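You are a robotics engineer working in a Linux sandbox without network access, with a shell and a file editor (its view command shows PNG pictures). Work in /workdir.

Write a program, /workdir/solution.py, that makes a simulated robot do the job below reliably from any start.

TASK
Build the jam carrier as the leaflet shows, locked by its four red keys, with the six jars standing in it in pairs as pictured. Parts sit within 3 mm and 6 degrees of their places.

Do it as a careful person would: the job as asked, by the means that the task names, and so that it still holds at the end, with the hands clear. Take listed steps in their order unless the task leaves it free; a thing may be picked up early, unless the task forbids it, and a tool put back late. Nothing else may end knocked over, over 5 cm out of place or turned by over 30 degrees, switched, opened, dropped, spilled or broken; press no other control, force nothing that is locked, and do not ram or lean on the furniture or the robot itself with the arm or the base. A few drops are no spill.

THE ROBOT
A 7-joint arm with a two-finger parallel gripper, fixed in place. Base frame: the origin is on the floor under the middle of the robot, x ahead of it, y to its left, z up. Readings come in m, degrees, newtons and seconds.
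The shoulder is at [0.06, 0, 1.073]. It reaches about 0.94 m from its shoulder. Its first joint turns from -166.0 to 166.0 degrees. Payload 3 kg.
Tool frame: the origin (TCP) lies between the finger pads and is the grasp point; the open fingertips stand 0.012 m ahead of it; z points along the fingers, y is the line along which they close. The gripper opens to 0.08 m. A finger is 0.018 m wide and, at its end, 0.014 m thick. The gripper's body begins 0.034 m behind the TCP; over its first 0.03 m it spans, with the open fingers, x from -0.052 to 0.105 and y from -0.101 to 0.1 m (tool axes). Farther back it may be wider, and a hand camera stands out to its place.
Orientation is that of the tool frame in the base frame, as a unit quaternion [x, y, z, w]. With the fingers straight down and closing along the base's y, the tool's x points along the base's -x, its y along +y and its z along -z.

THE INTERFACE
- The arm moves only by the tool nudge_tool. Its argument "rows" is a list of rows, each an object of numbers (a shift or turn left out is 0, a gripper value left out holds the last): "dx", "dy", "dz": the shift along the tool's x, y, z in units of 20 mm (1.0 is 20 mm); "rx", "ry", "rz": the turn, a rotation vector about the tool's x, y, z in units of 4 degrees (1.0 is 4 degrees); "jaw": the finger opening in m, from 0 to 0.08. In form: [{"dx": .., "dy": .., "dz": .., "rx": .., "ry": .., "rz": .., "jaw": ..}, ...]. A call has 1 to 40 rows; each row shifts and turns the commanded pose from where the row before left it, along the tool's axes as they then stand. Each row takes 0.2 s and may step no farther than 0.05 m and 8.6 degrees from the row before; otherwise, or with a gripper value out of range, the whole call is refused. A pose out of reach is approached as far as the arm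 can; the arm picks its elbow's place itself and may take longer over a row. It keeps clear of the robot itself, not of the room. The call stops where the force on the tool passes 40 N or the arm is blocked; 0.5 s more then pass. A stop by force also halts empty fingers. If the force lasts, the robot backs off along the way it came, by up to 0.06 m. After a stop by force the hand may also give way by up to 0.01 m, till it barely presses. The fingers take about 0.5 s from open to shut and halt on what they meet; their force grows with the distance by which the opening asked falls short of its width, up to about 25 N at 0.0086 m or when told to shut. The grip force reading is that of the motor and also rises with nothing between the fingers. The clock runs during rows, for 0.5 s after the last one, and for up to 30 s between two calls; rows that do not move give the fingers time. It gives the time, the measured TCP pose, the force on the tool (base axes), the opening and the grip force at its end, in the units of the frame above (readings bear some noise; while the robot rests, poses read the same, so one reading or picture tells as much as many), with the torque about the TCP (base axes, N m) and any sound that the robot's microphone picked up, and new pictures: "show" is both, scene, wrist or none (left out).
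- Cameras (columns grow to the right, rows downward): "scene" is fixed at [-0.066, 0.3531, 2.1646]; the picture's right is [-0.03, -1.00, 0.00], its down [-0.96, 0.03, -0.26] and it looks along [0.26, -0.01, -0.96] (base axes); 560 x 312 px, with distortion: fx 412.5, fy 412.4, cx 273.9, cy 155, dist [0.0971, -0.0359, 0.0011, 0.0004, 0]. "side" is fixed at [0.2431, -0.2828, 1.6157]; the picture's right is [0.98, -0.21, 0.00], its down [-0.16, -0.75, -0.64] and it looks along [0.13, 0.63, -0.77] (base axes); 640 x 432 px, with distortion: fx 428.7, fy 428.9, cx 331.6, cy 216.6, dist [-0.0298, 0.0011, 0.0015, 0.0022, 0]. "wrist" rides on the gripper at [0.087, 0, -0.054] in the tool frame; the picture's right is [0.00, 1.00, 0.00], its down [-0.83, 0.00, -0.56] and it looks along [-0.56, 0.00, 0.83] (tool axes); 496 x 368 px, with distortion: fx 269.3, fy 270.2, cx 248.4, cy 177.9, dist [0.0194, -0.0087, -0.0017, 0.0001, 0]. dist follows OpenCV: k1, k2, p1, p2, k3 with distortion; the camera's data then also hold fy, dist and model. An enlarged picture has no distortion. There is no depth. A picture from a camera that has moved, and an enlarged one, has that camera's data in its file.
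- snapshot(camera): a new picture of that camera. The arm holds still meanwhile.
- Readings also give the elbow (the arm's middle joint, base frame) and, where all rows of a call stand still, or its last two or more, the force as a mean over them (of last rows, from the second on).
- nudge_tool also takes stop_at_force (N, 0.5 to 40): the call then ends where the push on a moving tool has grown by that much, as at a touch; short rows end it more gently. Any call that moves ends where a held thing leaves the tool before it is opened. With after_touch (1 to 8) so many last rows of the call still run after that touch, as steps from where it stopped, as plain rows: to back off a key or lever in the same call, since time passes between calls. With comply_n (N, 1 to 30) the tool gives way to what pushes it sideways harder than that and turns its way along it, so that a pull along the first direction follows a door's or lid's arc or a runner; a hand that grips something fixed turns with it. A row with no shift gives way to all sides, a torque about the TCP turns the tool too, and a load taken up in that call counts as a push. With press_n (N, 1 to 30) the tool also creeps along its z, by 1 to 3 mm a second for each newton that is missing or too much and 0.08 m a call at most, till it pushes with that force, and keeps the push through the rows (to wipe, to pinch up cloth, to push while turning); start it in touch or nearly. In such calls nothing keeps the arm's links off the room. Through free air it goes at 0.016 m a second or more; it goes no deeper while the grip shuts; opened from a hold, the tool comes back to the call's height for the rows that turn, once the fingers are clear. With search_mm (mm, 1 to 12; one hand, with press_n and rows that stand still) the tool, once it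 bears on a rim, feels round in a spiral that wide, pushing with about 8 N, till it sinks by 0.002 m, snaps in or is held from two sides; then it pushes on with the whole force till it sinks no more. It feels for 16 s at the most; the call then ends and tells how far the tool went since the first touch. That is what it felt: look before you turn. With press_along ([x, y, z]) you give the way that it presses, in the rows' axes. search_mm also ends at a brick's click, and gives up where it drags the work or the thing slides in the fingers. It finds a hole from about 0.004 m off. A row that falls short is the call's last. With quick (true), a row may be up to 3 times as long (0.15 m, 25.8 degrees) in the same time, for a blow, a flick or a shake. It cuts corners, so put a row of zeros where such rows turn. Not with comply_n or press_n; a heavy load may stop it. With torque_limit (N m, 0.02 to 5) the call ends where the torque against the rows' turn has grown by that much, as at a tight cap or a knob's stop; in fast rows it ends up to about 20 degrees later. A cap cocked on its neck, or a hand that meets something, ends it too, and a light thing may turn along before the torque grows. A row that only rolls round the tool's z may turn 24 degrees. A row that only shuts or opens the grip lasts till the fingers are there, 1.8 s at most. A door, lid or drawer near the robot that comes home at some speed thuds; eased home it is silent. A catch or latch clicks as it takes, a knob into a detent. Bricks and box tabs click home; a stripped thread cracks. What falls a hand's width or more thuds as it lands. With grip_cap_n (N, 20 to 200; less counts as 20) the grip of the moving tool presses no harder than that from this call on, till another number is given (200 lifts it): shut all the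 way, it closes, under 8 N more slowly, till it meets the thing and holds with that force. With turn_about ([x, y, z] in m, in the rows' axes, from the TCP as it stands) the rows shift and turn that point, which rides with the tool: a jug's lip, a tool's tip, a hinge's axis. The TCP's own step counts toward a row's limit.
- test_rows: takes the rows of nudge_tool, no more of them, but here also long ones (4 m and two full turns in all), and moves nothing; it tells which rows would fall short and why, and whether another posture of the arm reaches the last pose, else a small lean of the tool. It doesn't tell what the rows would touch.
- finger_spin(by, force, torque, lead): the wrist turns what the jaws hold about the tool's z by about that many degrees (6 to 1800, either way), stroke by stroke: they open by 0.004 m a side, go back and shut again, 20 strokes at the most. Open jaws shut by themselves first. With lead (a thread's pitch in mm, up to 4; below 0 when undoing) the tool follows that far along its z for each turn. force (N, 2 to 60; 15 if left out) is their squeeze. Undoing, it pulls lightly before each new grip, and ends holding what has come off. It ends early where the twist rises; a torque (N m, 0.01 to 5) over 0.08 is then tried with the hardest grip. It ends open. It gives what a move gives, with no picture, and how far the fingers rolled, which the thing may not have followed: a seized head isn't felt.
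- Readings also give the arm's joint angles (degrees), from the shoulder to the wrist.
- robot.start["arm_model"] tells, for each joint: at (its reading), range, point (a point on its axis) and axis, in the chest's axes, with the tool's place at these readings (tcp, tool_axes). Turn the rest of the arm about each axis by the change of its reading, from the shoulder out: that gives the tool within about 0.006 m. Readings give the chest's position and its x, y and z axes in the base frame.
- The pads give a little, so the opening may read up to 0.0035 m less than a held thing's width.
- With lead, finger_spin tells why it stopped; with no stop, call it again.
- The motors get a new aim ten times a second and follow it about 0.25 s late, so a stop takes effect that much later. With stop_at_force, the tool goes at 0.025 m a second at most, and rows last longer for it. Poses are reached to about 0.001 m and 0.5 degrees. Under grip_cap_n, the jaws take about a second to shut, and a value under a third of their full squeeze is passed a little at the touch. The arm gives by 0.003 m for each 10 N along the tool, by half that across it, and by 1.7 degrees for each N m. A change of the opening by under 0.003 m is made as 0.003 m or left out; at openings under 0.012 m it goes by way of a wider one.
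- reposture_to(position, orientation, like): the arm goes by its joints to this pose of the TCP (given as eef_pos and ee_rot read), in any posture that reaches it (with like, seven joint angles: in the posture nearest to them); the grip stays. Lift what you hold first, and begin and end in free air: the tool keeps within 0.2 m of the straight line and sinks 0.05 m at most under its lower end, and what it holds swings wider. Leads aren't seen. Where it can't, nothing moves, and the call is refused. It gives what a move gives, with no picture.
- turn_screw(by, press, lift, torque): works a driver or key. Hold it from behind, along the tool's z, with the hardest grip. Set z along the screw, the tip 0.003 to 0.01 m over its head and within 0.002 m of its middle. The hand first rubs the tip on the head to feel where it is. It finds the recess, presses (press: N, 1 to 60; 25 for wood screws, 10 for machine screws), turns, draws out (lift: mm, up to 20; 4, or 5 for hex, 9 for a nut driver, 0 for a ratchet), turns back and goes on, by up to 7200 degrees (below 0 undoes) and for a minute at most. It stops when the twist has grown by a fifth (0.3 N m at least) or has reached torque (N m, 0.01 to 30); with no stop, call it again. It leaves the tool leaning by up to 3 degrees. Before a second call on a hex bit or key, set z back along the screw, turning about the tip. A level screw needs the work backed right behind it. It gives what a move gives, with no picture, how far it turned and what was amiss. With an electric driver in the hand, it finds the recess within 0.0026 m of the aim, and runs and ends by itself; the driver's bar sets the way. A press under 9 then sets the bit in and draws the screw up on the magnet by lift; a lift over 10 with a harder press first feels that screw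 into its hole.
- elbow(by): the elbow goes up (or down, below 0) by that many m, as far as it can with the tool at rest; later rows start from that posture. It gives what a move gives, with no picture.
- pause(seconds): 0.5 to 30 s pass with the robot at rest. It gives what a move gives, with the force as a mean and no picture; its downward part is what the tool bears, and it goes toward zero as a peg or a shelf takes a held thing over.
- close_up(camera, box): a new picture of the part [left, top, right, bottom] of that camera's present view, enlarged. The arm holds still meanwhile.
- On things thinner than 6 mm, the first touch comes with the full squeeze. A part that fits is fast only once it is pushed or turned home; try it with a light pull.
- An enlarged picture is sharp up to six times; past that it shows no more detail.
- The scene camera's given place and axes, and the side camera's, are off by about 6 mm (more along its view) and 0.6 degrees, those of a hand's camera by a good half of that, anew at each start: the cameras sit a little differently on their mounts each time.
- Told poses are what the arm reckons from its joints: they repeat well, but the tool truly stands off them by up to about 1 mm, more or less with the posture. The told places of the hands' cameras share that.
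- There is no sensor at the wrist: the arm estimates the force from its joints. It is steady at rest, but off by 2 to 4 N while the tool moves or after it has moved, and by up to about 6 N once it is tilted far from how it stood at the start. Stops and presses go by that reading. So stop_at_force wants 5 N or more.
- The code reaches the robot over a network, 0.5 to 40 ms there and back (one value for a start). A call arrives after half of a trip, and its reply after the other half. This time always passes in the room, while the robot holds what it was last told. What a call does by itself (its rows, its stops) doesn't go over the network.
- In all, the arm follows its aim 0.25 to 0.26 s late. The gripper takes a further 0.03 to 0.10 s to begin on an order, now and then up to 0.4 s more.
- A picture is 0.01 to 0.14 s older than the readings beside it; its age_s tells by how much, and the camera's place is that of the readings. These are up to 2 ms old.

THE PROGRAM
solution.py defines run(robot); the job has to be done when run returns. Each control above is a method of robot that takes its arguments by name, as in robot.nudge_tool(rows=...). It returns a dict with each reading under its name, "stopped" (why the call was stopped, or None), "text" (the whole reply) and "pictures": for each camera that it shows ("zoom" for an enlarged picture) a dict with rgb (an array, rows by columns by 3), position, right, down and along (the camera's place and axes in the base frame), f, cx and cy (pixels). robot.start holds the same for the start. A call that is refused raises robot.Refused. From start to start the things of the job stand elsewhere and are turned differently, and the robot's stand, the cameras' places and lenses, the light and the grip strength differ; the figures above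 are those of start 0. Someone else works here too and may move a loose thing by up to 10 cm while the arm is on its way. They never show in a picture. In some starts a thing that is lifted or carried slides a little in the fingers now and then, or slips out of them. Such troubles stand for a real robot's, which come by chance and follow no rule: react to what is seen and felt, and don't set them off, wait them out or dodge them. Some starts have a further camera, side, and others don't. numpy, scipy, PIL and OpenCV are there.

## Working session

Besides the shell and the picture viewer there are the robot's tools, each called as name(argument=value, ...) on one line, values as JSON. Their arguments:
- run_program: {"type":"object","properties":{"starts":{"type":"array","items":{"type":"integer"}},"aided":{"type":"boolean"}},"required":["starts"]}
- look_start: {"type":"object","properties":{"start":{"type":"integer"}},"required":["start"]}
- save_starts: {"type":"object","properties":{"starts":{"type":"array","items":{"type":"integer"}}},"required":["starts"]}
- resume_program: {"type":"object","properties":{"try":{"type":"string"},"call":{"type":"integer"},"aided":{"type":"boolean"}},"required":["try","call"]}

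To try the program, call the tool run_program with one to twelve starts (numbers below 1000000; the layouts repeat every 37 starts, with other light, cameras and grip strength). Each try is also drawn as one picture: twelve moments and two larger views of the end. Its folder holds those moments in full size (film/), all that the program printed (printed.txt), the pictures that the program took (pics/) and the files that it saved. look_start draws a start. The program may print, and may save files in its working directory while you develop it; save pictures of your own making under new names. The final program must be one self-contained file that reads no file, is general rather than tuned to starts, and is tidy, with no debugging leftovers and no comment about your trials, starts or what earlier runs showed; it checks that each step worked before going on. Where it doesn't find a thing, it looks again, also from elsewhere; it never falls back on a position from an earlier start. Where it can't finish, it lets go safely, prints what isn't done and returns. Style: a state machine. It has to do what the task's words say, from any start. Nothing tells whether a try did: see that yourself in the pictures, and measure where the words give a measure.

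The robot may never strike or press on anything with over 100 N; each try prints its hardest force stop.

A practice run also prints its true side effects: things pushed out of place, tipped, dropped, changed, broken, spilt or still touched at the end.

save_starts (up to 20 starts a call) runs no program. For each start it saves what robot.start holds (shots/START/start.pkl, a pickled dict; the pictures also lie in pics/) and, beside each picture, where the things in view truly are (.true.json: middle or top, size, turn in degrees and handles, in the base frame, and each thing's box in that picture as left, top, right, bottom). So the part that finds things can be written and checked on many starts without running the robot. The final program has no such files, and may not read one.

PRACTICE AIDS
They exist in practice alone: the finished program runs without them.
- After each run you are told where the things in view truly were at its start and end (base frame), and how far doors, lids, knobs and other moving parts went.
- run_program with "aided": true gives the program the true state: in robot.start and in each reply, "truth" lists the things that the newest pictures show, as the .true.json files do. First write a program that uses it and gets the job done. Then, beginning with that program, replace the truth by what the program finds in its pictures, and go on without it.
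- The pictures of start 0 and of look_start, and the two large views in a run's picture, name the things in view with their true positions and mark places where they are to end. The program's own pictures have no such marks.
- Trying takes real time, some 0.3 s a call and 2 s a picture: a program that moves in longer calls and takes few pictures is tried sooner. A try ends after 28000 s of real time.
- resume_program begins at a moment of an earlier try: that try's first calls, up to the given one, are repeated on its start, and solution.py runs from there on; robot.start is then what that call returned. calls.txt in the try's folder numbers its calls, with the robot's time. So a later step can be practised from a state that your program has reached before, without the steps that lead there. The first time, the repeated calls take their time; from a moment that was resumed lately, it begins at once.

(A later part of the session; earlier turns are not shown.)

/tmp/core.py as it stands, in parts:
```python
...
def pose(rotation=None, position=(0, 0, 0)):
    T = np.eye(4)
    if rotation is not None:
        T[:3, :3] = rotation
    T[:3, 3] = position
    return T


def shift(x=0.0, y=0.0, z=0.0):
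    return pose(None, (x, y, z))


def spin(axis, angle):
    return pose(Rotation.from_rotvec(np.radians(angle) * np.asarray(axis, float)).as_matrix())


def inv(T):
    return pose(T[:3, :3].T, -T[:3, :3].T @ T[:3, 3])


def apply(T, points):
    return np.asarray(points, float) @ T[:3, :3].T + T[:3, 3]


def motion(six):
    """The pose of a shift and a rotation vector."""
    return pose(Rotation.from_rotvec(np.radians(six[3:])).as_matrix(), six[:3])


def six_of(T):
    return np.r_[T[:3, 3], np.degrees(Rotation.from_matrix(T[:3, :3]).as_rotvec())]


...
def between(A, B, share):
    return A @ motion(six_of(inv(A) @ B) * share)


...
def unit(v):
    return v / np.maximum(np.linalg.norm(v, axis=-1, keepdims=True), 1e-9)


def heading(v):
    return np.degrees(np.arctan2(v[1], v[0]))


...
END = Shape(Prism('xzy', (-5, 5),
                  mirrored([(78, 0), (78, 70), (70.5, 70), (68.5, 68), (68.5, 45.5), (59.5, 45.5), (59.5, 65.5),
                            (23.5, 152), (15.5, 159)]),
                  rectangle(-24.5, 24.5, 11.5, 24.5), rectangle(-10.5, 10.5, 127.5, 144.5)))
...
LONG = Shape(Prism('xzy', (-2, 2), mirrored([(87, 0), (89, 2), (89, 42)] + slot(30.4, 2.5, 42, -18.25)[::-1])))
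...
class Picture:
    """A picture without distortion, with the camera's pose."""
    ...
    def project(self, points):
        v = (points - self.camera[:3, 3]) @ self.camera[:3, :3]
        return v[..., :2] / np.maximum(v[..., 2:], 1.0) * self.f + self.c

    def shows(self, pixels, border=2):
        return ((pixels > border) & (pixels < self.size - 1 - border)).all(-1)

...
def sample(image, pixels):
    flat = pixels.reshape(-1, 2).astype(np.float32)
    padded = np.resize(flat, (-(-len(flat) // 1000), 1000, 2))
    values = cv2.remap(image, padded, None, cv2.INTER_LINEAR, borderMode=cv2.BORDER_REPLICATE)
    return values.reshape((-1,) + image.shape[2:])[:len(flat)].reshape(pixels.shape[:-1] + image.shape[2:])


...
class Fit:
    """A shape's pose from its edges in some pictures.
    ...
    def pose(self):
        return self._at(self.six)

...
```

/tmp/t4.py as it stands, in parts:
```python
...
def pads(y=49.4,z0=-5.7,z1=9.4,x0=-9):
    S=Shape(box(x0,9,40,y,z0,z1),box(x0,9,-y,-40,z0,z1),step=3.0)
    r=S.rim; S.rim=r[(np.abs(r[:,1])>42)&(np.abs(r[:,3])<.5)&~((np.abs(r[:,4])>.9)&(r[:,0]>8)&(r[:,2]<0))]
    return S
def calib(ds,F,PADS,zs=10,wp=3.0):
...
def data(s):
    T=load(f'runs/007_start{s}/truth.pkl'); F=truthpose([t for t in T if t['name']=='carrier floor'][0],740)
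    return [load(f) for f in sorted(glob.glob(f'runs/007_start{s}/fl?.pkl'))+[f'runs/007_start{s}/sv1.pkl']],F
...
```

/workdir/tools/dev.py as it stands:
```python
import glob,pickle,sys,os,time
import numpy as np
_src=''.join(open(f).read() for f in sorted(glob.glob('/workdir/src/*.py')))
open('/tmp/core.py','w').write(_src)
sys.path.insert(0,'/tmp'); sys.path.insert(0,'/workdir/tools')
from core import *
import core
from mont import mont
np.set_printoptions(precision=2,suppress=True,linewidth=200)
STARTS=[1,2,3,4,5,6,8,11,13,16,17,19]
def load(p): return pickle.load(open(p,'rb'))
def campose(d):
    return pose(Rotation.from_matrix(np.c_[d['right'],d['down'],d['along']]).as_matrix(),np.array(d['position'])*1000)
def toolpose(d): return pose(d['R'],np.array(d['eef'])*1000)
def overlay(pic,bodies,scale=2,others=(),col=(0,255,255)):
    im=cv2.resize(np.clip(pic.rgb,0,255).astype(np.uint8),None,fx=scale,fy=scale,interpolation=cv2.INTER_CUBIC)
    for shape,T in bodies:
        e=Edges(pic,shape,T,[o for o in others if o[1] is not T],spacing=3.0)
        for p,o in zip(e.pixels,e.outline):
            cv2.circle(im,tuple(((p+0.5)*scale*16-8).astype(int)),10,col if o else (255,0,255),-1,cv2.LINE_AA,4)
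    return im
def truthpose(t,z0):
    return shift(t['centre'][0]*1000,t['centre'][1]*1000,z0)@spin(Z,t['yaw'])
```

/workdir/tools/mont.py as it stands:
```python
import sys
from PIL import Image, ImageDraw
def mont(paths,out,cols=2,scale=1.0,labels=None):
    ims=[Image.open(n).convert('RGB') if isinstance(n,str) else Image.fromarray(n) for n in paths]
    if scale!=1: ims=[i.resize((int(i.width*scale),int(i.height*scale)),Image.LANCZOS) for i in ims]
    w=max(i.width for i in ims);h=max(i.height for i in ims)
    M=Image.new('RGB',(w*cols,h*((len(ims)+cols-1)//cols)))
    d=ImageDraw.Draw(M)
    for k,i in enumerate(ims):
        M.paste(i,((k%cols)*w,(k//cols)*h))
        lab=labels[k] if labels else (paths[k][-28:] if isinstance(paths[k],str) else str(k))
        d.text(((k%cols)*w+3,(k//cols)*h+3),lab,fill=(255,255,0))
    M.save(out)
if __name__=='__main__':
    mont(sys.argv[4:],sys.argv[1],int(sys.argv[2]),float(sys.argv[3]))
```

```bash
cd /workdir && cat >> tools/dev.py <<'E'
_a=np.radians(34.22); NOM=pose(np.array([[0,1,0],[-np.cos(_a),0,-np.sin(_a)],[-np.sin(_a),0,np.cos(_a)]]).T,(86.7,0,-53.8))
def mounts(): return load('/workdir/exp/mounts.pkl')
def pic7(s,n):
    d=load(f'/workdir/runs/007_start{s}/{n}.pkl'); return Picture(d,toolpose(d),mounts()[s])
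def truth7(s,name,z0=740):
    return [truthpose(t,z0) for t in load(f'/workdir/runs/007_start{s}/truth.pkl') if t['name']==name]
def rectify(p,T,ur,vr,s=4,grid=10):
    u=np.arange(ur[0]*s,ur[1]*s)/s; v=np.arange(vr[1]*s,vr[0]*s,-1)/s
    P=apply(T,np.stack(np.broadcast_arrays(u[None,:],v[:,None],0.),-1))
    px=p.project(P); im=np.clip(sample(p.rgb,px)*p.shows(px,0)[...,None],0,255).astype(np.uint8).copy()
    if grid:
        for a in np.arange(np.ceil(ur[0]/grid)*grid,ur[1],grid):
            for b in np.arange(np.ceil(vr[0]/grid)*grid,vr[1],grid):
                cv2.circle(im,(int((a-ur[0])*s),int((vr[1]-b)*s)),2 if a%(5*grid)==0 and b%(5*grid)==0 else 0,(255,0,0) if a==0 or b==0 else (0,255,255),-1)
    return im
E
cat > /tmp/t5.py <<'E'
from t4 import *
M={}
for s in STARTS:
    ds,F=data(s); x,r,obs,f=calib(ds,F,pads(49.35,-5.6,9.25),10,3); M[s]=NOM@motion(x[:6])
pickle.dump(M,open('/workdir/exp/mounts.pkl','wb'))
E
cd /workdir && PYTHONPATH=/tmp python3 /tmp/t5.py && python3 tools/mont.py pics/m.png 4 1.0 runs/004_start0/erack?.png runs/004_start0/srack?.png runs/003_start0/floor0a.png
```

```text
Traceback (most recent call last):
  File "/tmp/t5.py", line 1, in <module>
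    from t4 import *
  File "/tmp/t4.py", line 2, in <module>
    from dev import *
  File "/workdir/tools/dev.py", line 6, in <module>
    from core import *
  File "/tmp/core.py", line 4, in <module>
    import cv2
ModuleNotFoundError: No module named 'cv2'
```

View /workdir/pics/m.png

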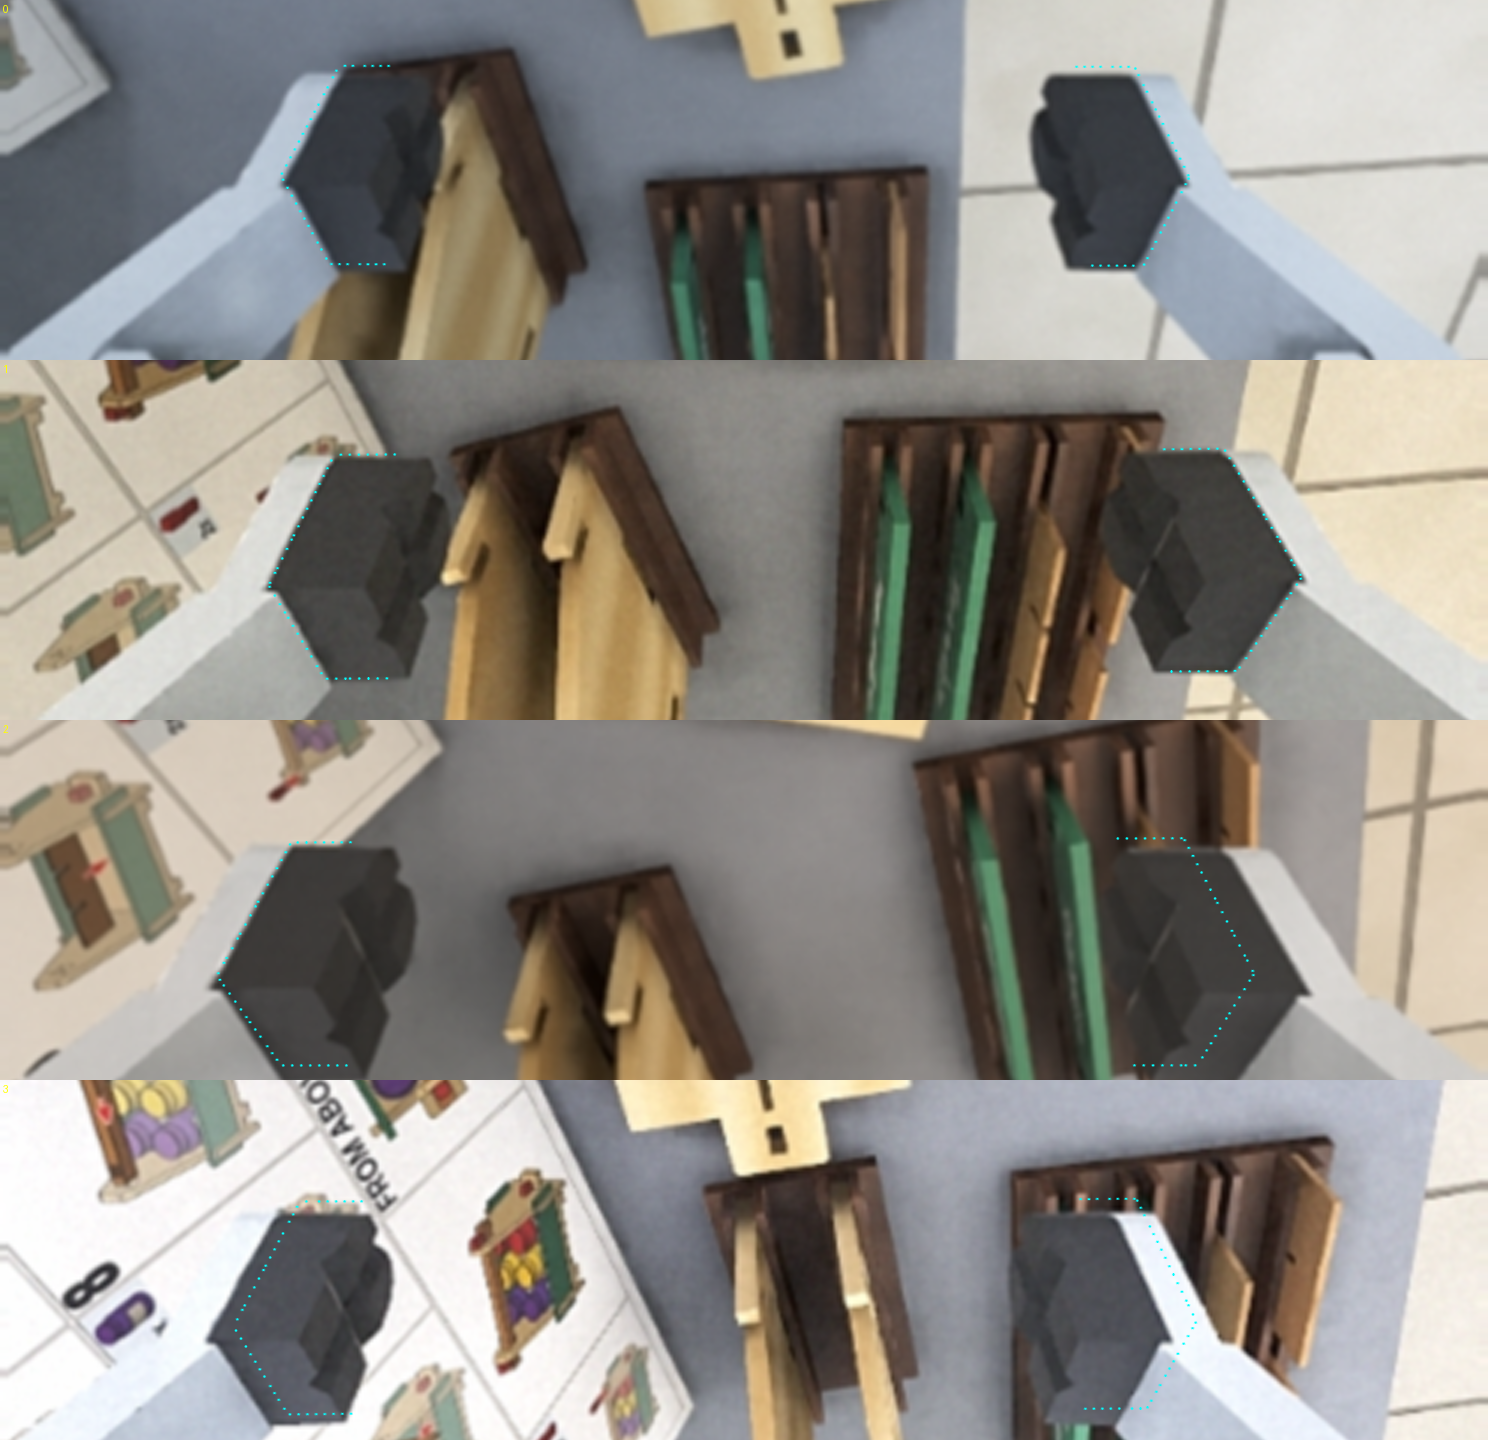

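```bash
cd /workdir && python3 /tmp/t5.py && python3 tools/mont.py pics/m.png 4 1.0 runs/004_start0/erack?.png runs/004_start0/srack?.png runs/003_start0/floor0a.png
```

```text
(no output)
```

View /workdir/pics/m.png

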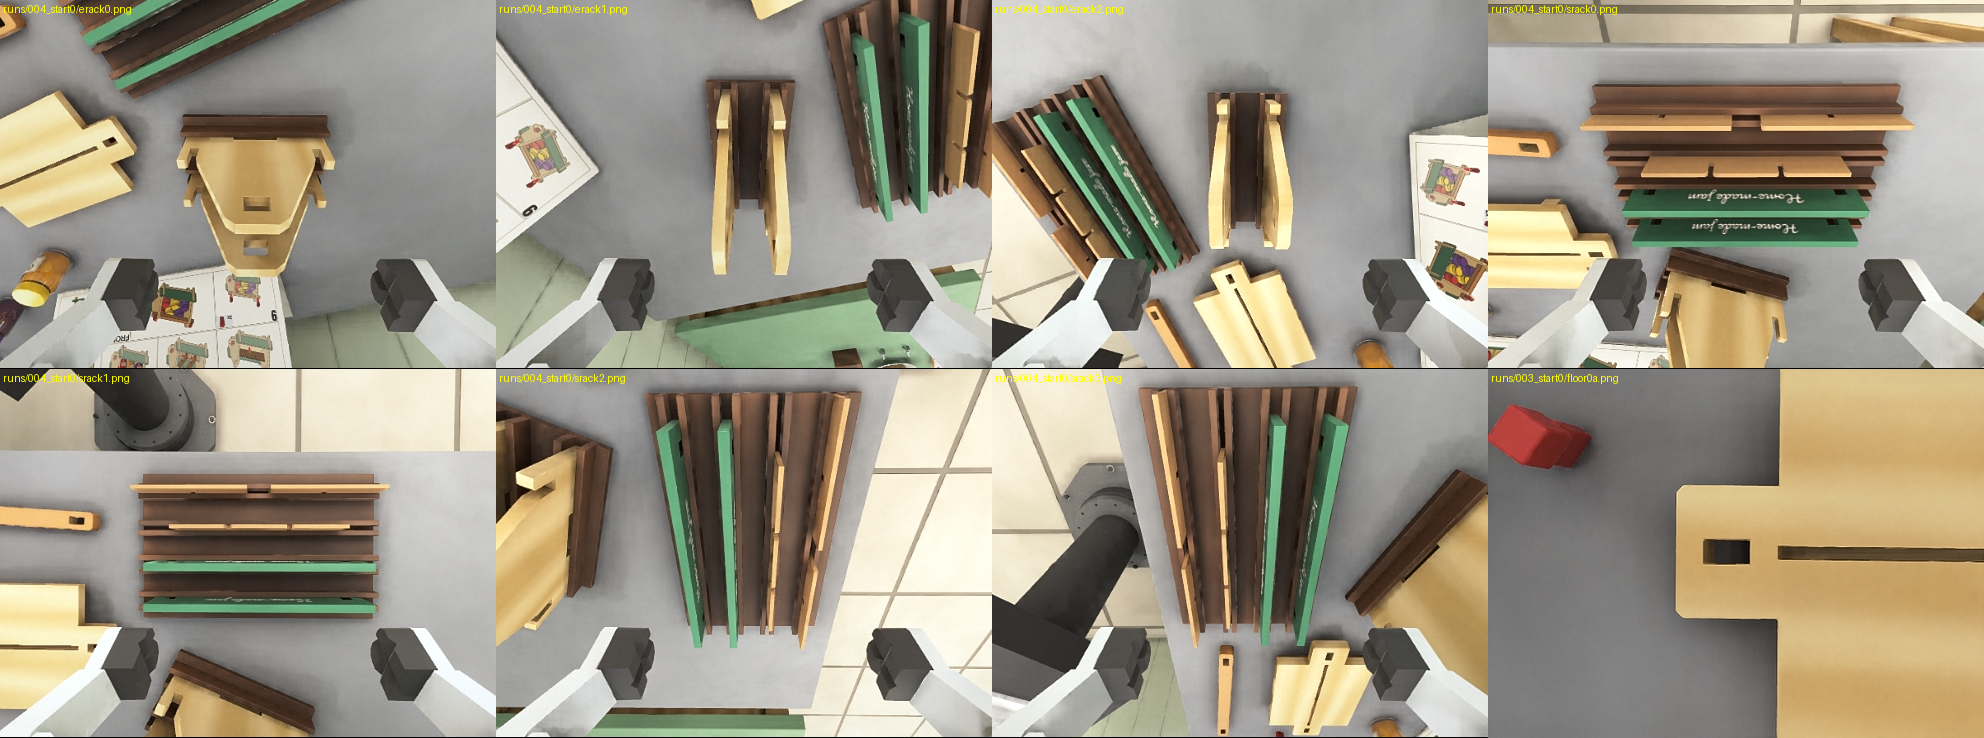

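```bash
cd /workdir && cat > /tmp/t6.py <<'E'
import sys; sys.path.insert(0,'/workdir/tools')
from dev import *
ims=[]
s=8
E=truth7(s,'carrier end',748); pics=[pic7(s,n) for n in ('er0','er1','fl3','sv0')]
fs=[Fit(END,e,pics,[2,2,.3,.5,.2,1],others=[(END,o) for o in E if o is not e]) for e in E]
for f in fs: print(f.six,f.support)
C=between(fs[0].pose,fs[1].pose,0.5)
print(six_of(inv(fs[0].pose)@fs[1].pose))
ims.append(rectify(pics[1],C,(-100,100),(-70,70),4)); ims.append(rectify(pics[0],C,(-100,100),(-70,70),4))
L=truth7(s,'long divider',748)[0]; pics=[pic7(s,n) for n in ('sr0','sr1')]
f=Fit(LONG,L,pics,[2,2,.3,.5,.2,1]); print(f.six,f.support); L=f.pose
for n in ('carrier side','short divider'):
    for T in truth7(s,n,748): print(n,six_of(inv(L)@T))
ims.append(rectify(pics[0],L,(-150,150),(-90,120),2.66)); ims.append(rectify(pics[1],L,(-150,150),(-90,120),2.66))
mont(ims,'pics/m.png',2)
E
python3 /tmp/t6.py
```

```text
[ 0.19  0.05  0.48  0.18  0.03 -0.01] 0.66017477984301
[ 0.35  0.05  0.36 -0.19  0.03 -0.04] 0.6464614435977195
[-0.02 49.15 -0.27 -0.36 -0.   -0.03]
[-0.56 -0.07 -0.13 -1.03  0.04  0.12] 0.8170730155328982
carrier side [-0.04 40.03  0.85  1.03 -0.04 -0.12]
carrier side [ 0.05 80.34  1.57  1.03 -0.04 -0.12]
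short divider [-70.95 -38.84  -0.62   1.03  -0.04  -0.12]
short divider [ 71.21 -40.18  -0.55   1.03  -0.04  -0.12]
```

View /workdir/pics/m.png

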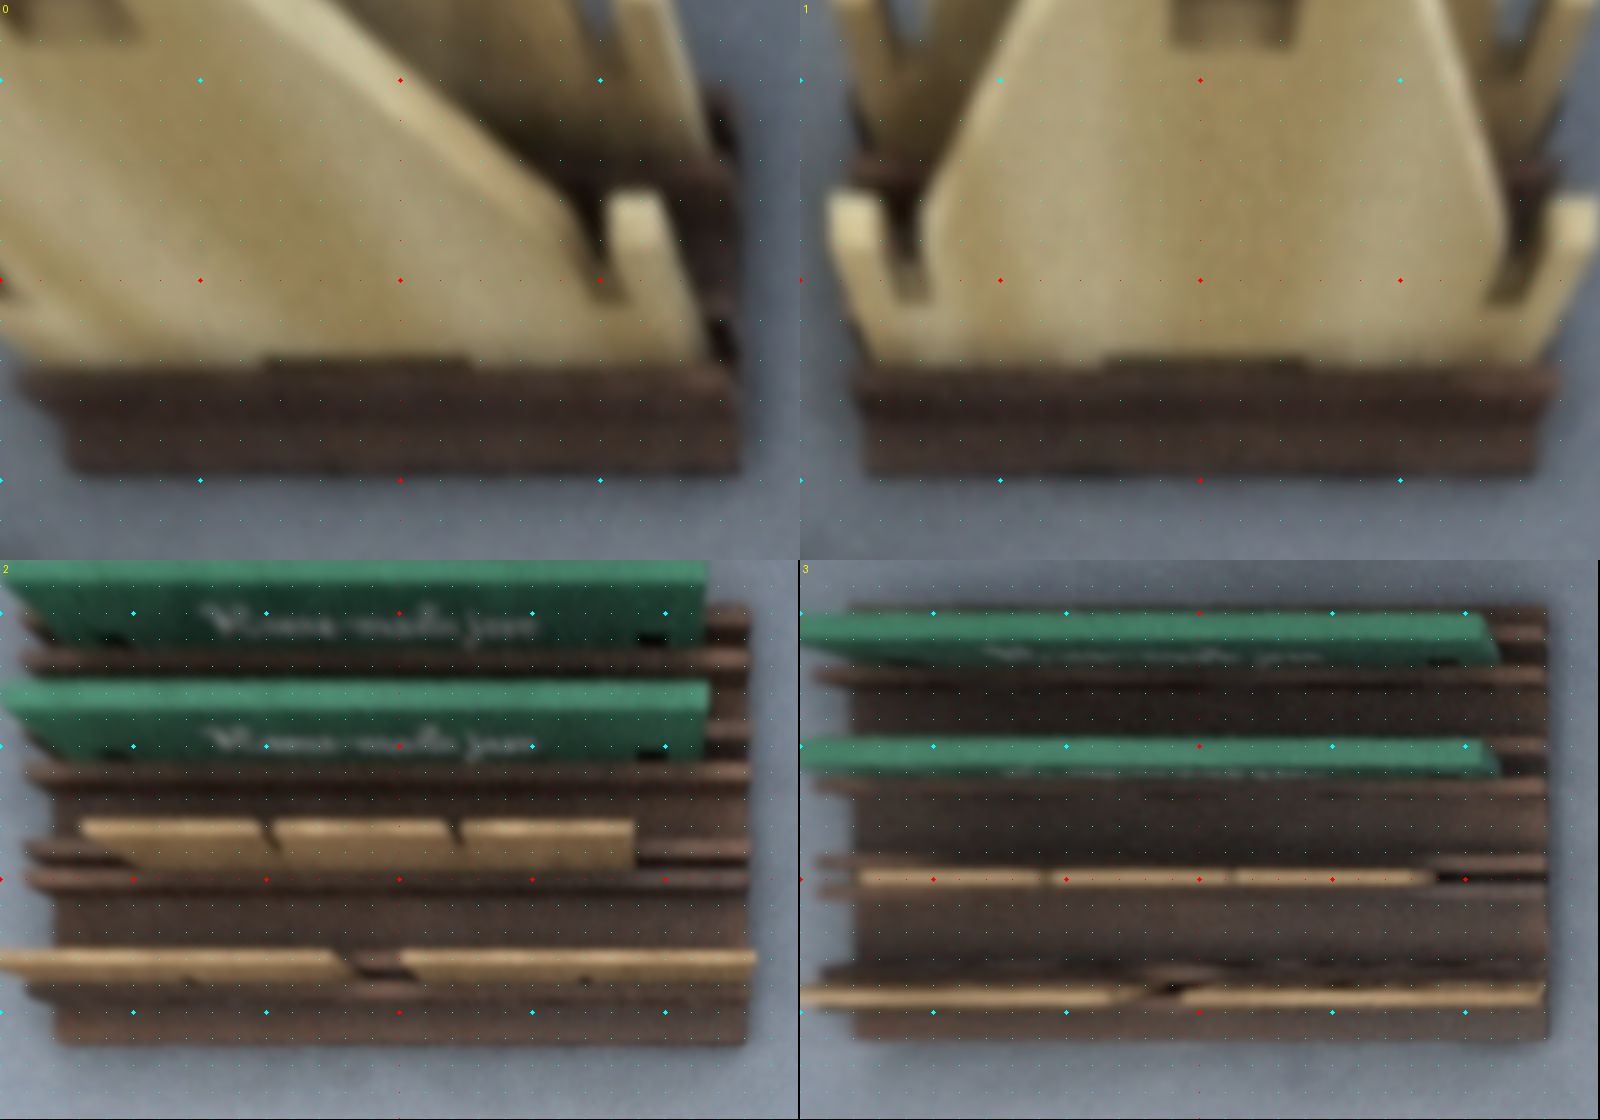

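```bash
cd /workdir && cat > /tmp/t7.py <<'E'
import sys; sys.path.insert(0,'/workdir/tools'); sys.path.insert(0,'/tmp')
from dev import *
import json
from t4 import calib,pads
T=json.load(open('shots/0/pics/000_scene.true.json'))['things']
F=truthpose([t for t in T if t['name']=='carrier floor'][0],740)
ds=[load(f'runs/003_start0/floor{k}.pkl') for k in range(3)]
x,r,obs,f=calib(ds,F,pads(49.35,-5.6,9.25),0.3,3); print(x,r); M=NOM@motion(x[:6])
def P(n): d=load(f'runs/004_start0/{n}.pkl'); return Picture(d,toolpose(d),M)
def tr(n,z=748): return [truthpose(t,z) for t in T if t['name']==n]
E=tr('carrier end'); pics=[P(f'erack{k}') for k in range(3)]
fs=[Fit(END,e,pics,[2,2,.3,.5,.2,1],others=[(END,o) for o in E if o is not e]) for e in E]
C=between(fs[0].pose,fs[1].pose,0.5)@shift(0,0,-8)
L=Fit(LONG,tr('long divider')[0],[P(f'srack{k}') for k in range(4)],[2,2,.3,.2,.2,1]).pose@shift(0,20,-8)
pickle.dump((M,C,L),open('/tmp/s0.pkl','wb'))
YZ=pose(np.array([[0,0,1],[1,0,0],[0,1,0.]]))
ims=[]
for p in pics[1:]:
    e=apply(inv(C),p.camera[:3,3]); print(e)
    ims.append(rectify(p,C@shift(85*np.sign(e[0]))@YZ,(-60,60),(-5,60),6,5))
for k in (2,3):
    p=P(f'srack{k}'); e=apply(inv(L),p.camera[:3,3]); print(e)
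    ims.append(rectify(p,L@shift(130*np.sign(e[0]))@YZ,(-90,90),(-5,60),4,5))
ims.append(rectify(pics[1],C@shift(0,0,30),(-100,100),(-55,55),3.6,5))
ims.append(rectify(P('srack1'),L@shift(0,0,22),(-20,140),(-90,20),4,5))
mont(ims,'pics/m.png',2)
E
python3 /tmp/t7.py
```

```text
[-5.23  2.46  3.49  0.61 -0.35  0.    0.05  0.2  -0.42 -0.    0.01 -0.71] 0.4184203270361908
[188.85   2.54 288.48]
[-98.64  -5.85 339.92]
[148.22   4.77 242.69]
[-145.9    -4.1   241.05]
```

View /workdir/pics/m.png

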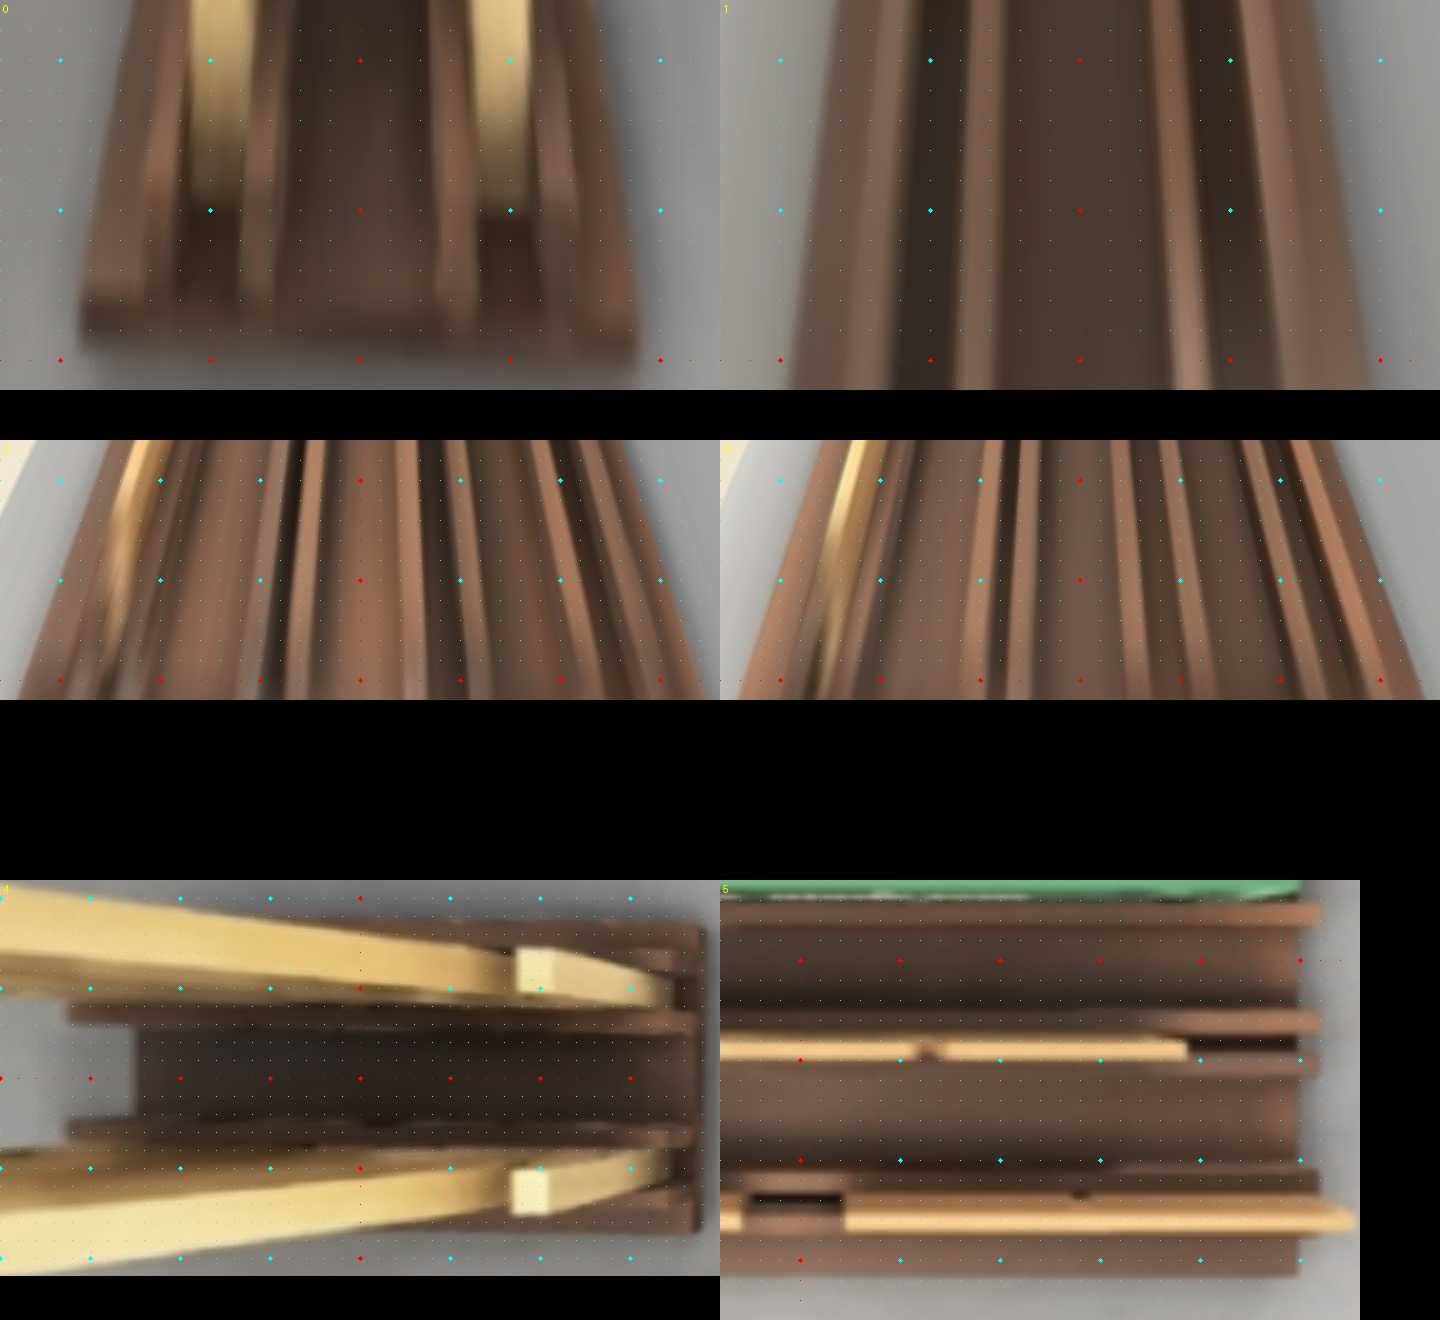

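```bash
cd /workdir && cat > /tmp/t8.py <<'E'
import sys; sys.path.insert(0,'/workdir/tools'); sys.path.insert(0,'/tmp')
from dev import *
s=1
K=truth7(s,'wooden key',744)
B=between(K[0],K[3],0.5)@shift(0,0,20); print([six_of(inv(B)@k) for k in K])
ims=[rectify(pic7(s,n),B,(-115,115),(-40,40),4,5) for n in ('key2a','key2b','sv1','sv2')]
from PIL import Image
for s in (1,17):
  for c in ('scene','side'):
    f=f'shots/{s}/pics/000_{c}.png'
    if os.path.exists(f): im=Image.open(f).convert('RGB'); ims.append(np.array(im.resize((920,int(im.height*920/im.width)),Image.LANCZOS)))
mont(ims[:4],'pics/m.png',2); mont(ims[4:],'pics/m2.png',2)
E
python3 /tmp/t8.py
```

```text
[array([-75.16,  -0.9 , -20.  ,   0.  ,   0.  ,   0.  ]), array([ -19.01,   95.58,  -20.  ,   -0.  ,   -0.  , -100.  ]), array([ 24.84,   0.04, -20.  ,   0.  ,   0.  ,   0.  ]), array([ 75.16,   0.9 , -20.  ,   0.  ,   0.  ,   0.  ])]
```

View /workdir/pics/m.png

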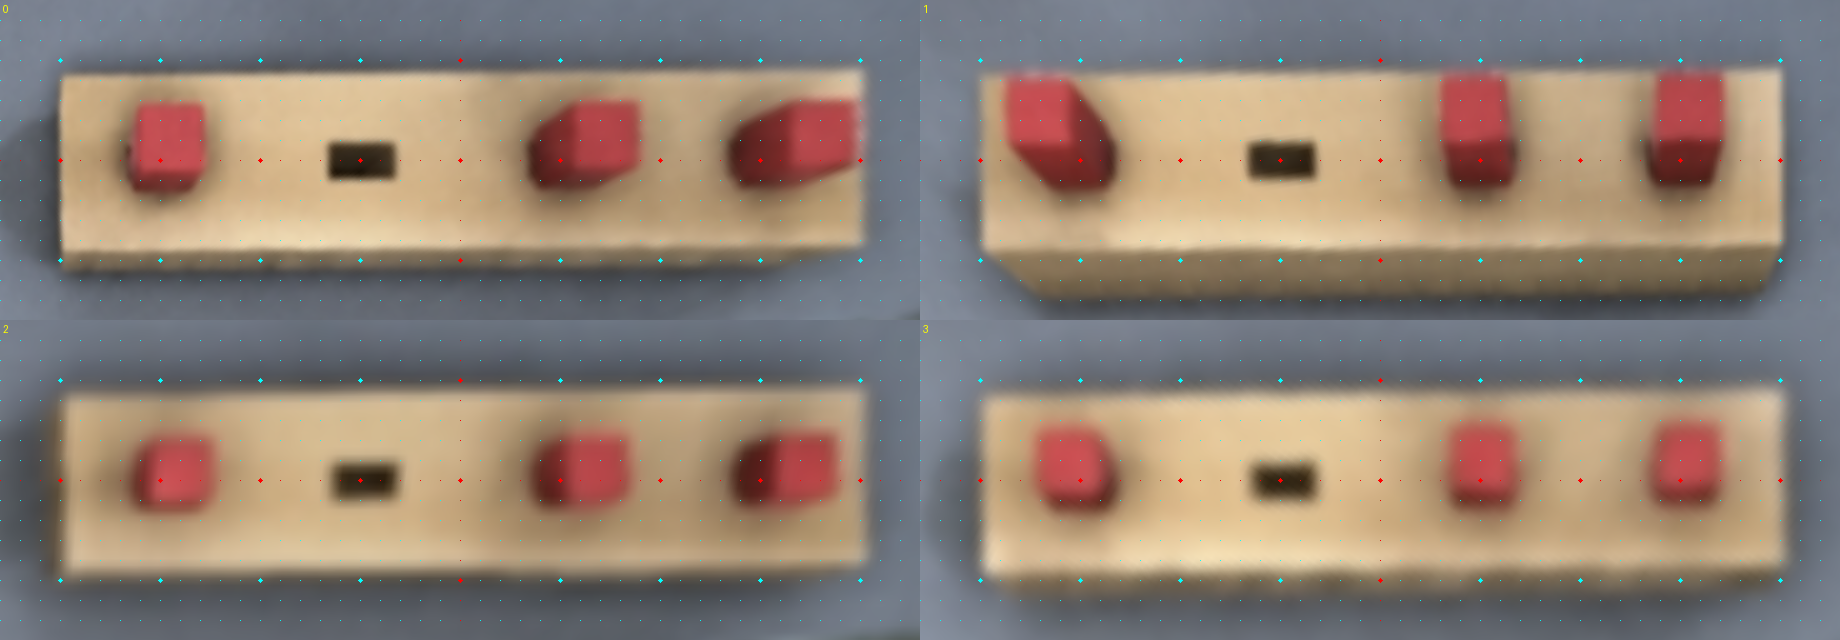

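View /workdir/pics/m2.png

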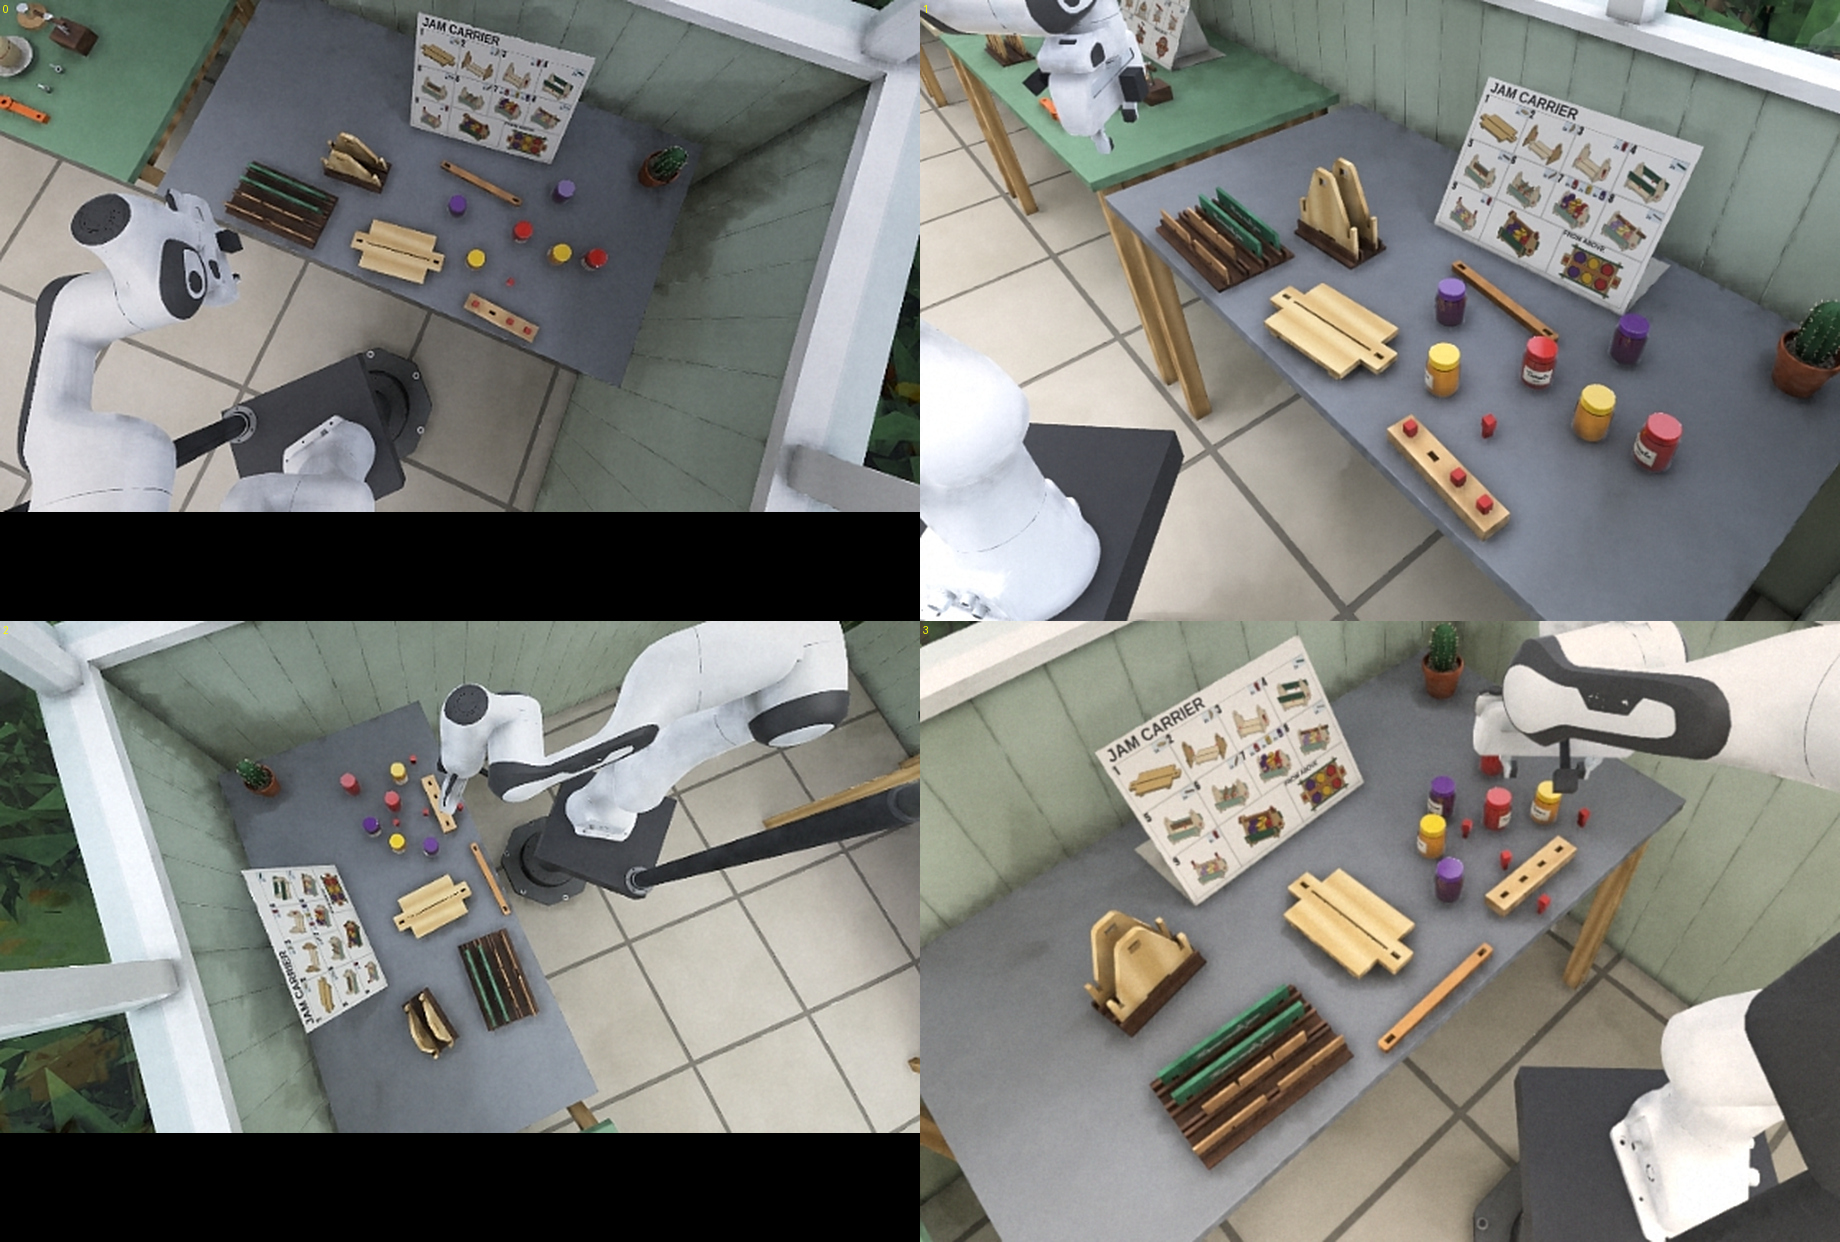

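```bash
cd /workdir && cat > /tmp/t9.py <<'E'
import sys; sys.path.insert(0,'/workdir/tools'); sys.path.insert(0,'/tmp')
from dev import *
def cam(s,c):
    d=load(f'shots/{s}/start.pkl')['pictures'][c]; return d
def ray(d,px):
    K=np.array([[d['f'],0,d['cx']],[0,d['fy'],d['cy']],[0,0,1]]); n=cv2.undistortPoints(np.array([[px]],float),K,np.array(d['dist']))[0,0]
    T=campose(d); return T[:3,3],unit(T[:3,:3]@np.r_[n,1])
def tri(rs):
    A=sum(np.eye(3)-np.outer(r,r) for o,r in rs); b=sum((np.eye(3)-np.outer(r,r))@o for o,r in rs); return np.linalg.solve(A,b)
for s,oy,A,B,C in ((1,0,[(418,12),(595,57),(559,164),(411,126)],[(1490,79),(1702,148),(1626,311),(1435,224)],[(160,192),(620,387),(703,148),(655,172)]),
            (17,621,[(308,1032),(242,871),(335,866),(387,987)],[(1096,753),(1298,636),(1363,785),(1198,905)],[(597,1089),(419,702),(218,775),(265,785)])):
    a,b=cam(s,'scene'),cam(s,'side'); P=[]
    for p,q in zip(A,B):
        P.append(tri([ray(a,(np.array(p)-(0,oy))*560/920),ray(b,(np.array(q)-(920,oy))*640/920)]))
    P=np.array(P); print(P-(0,0,740),[np.linalg.norm(P[i]-P[i-1]) for i in range(4)],heading(P[2]-P[3]))
    L=shift(*(P[2]+P[3])[:2]/2,740)@spin(Z,heading(P[2]-P[3])); print(apply(inv(L),P),'shoulder',apply(inv(L),[60,0,740]))
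    for p in C:
        o,r=ray(a,(np.array(p)-(0,oy))*560/920); print(apply(inv(L),o+r*(740-o[2])/r[2]))
E
python3 /tmp/t9.py
```

```text
[[613.41 859.71 276.16]
 [938.75 614.49 271.25]
 [849.27 474.69  47.36]
 [522.68 735.63  29.84]] [np.float64(290.3422680691767), np.float64(407.43294465463157), np.float64(278.71132284898425), np.float64(418.3989838542902)] -38.62466396131183
[[-215.58  153.57  276.16]
 [ 191.66  165.08  271.25]
 [ 209.02    0.     47.36]
 [-209.02    0.     29.84]] shoulder [-111.29 -863.53    0.  ]
[-813.67 -386.01    0.  ]
[ 520.29 -520.82    0.  ]
[584.21 177.84   0.  ]
[476.63  73.81   0.  ]
[[546.94 873.42 266.02]
 [864.61 599.98 258.52]
 [761.51 488.56  -4.26]
 [450.09 765.39   4.99]] [np.float64(298.6360276738055), np.float64(419.2083517097884), np.float64(303.47681741656413), np.float64(416.7840663470806)] -41.635237581949994
[[-207.73  145.08  266.02]
 [ 211.36  151.77  258.52]
 [ 208.34    0.     -4.26]
 [-208.34    0.      4.99]] shoulder [   8.63 -831.22    0.  ]
[-730.17 -425.63    0.  ]
[ 605.   -488.05    0.  ]
[644.97 221.45   0.  ]
[550.3   99.41   0.  ]
```

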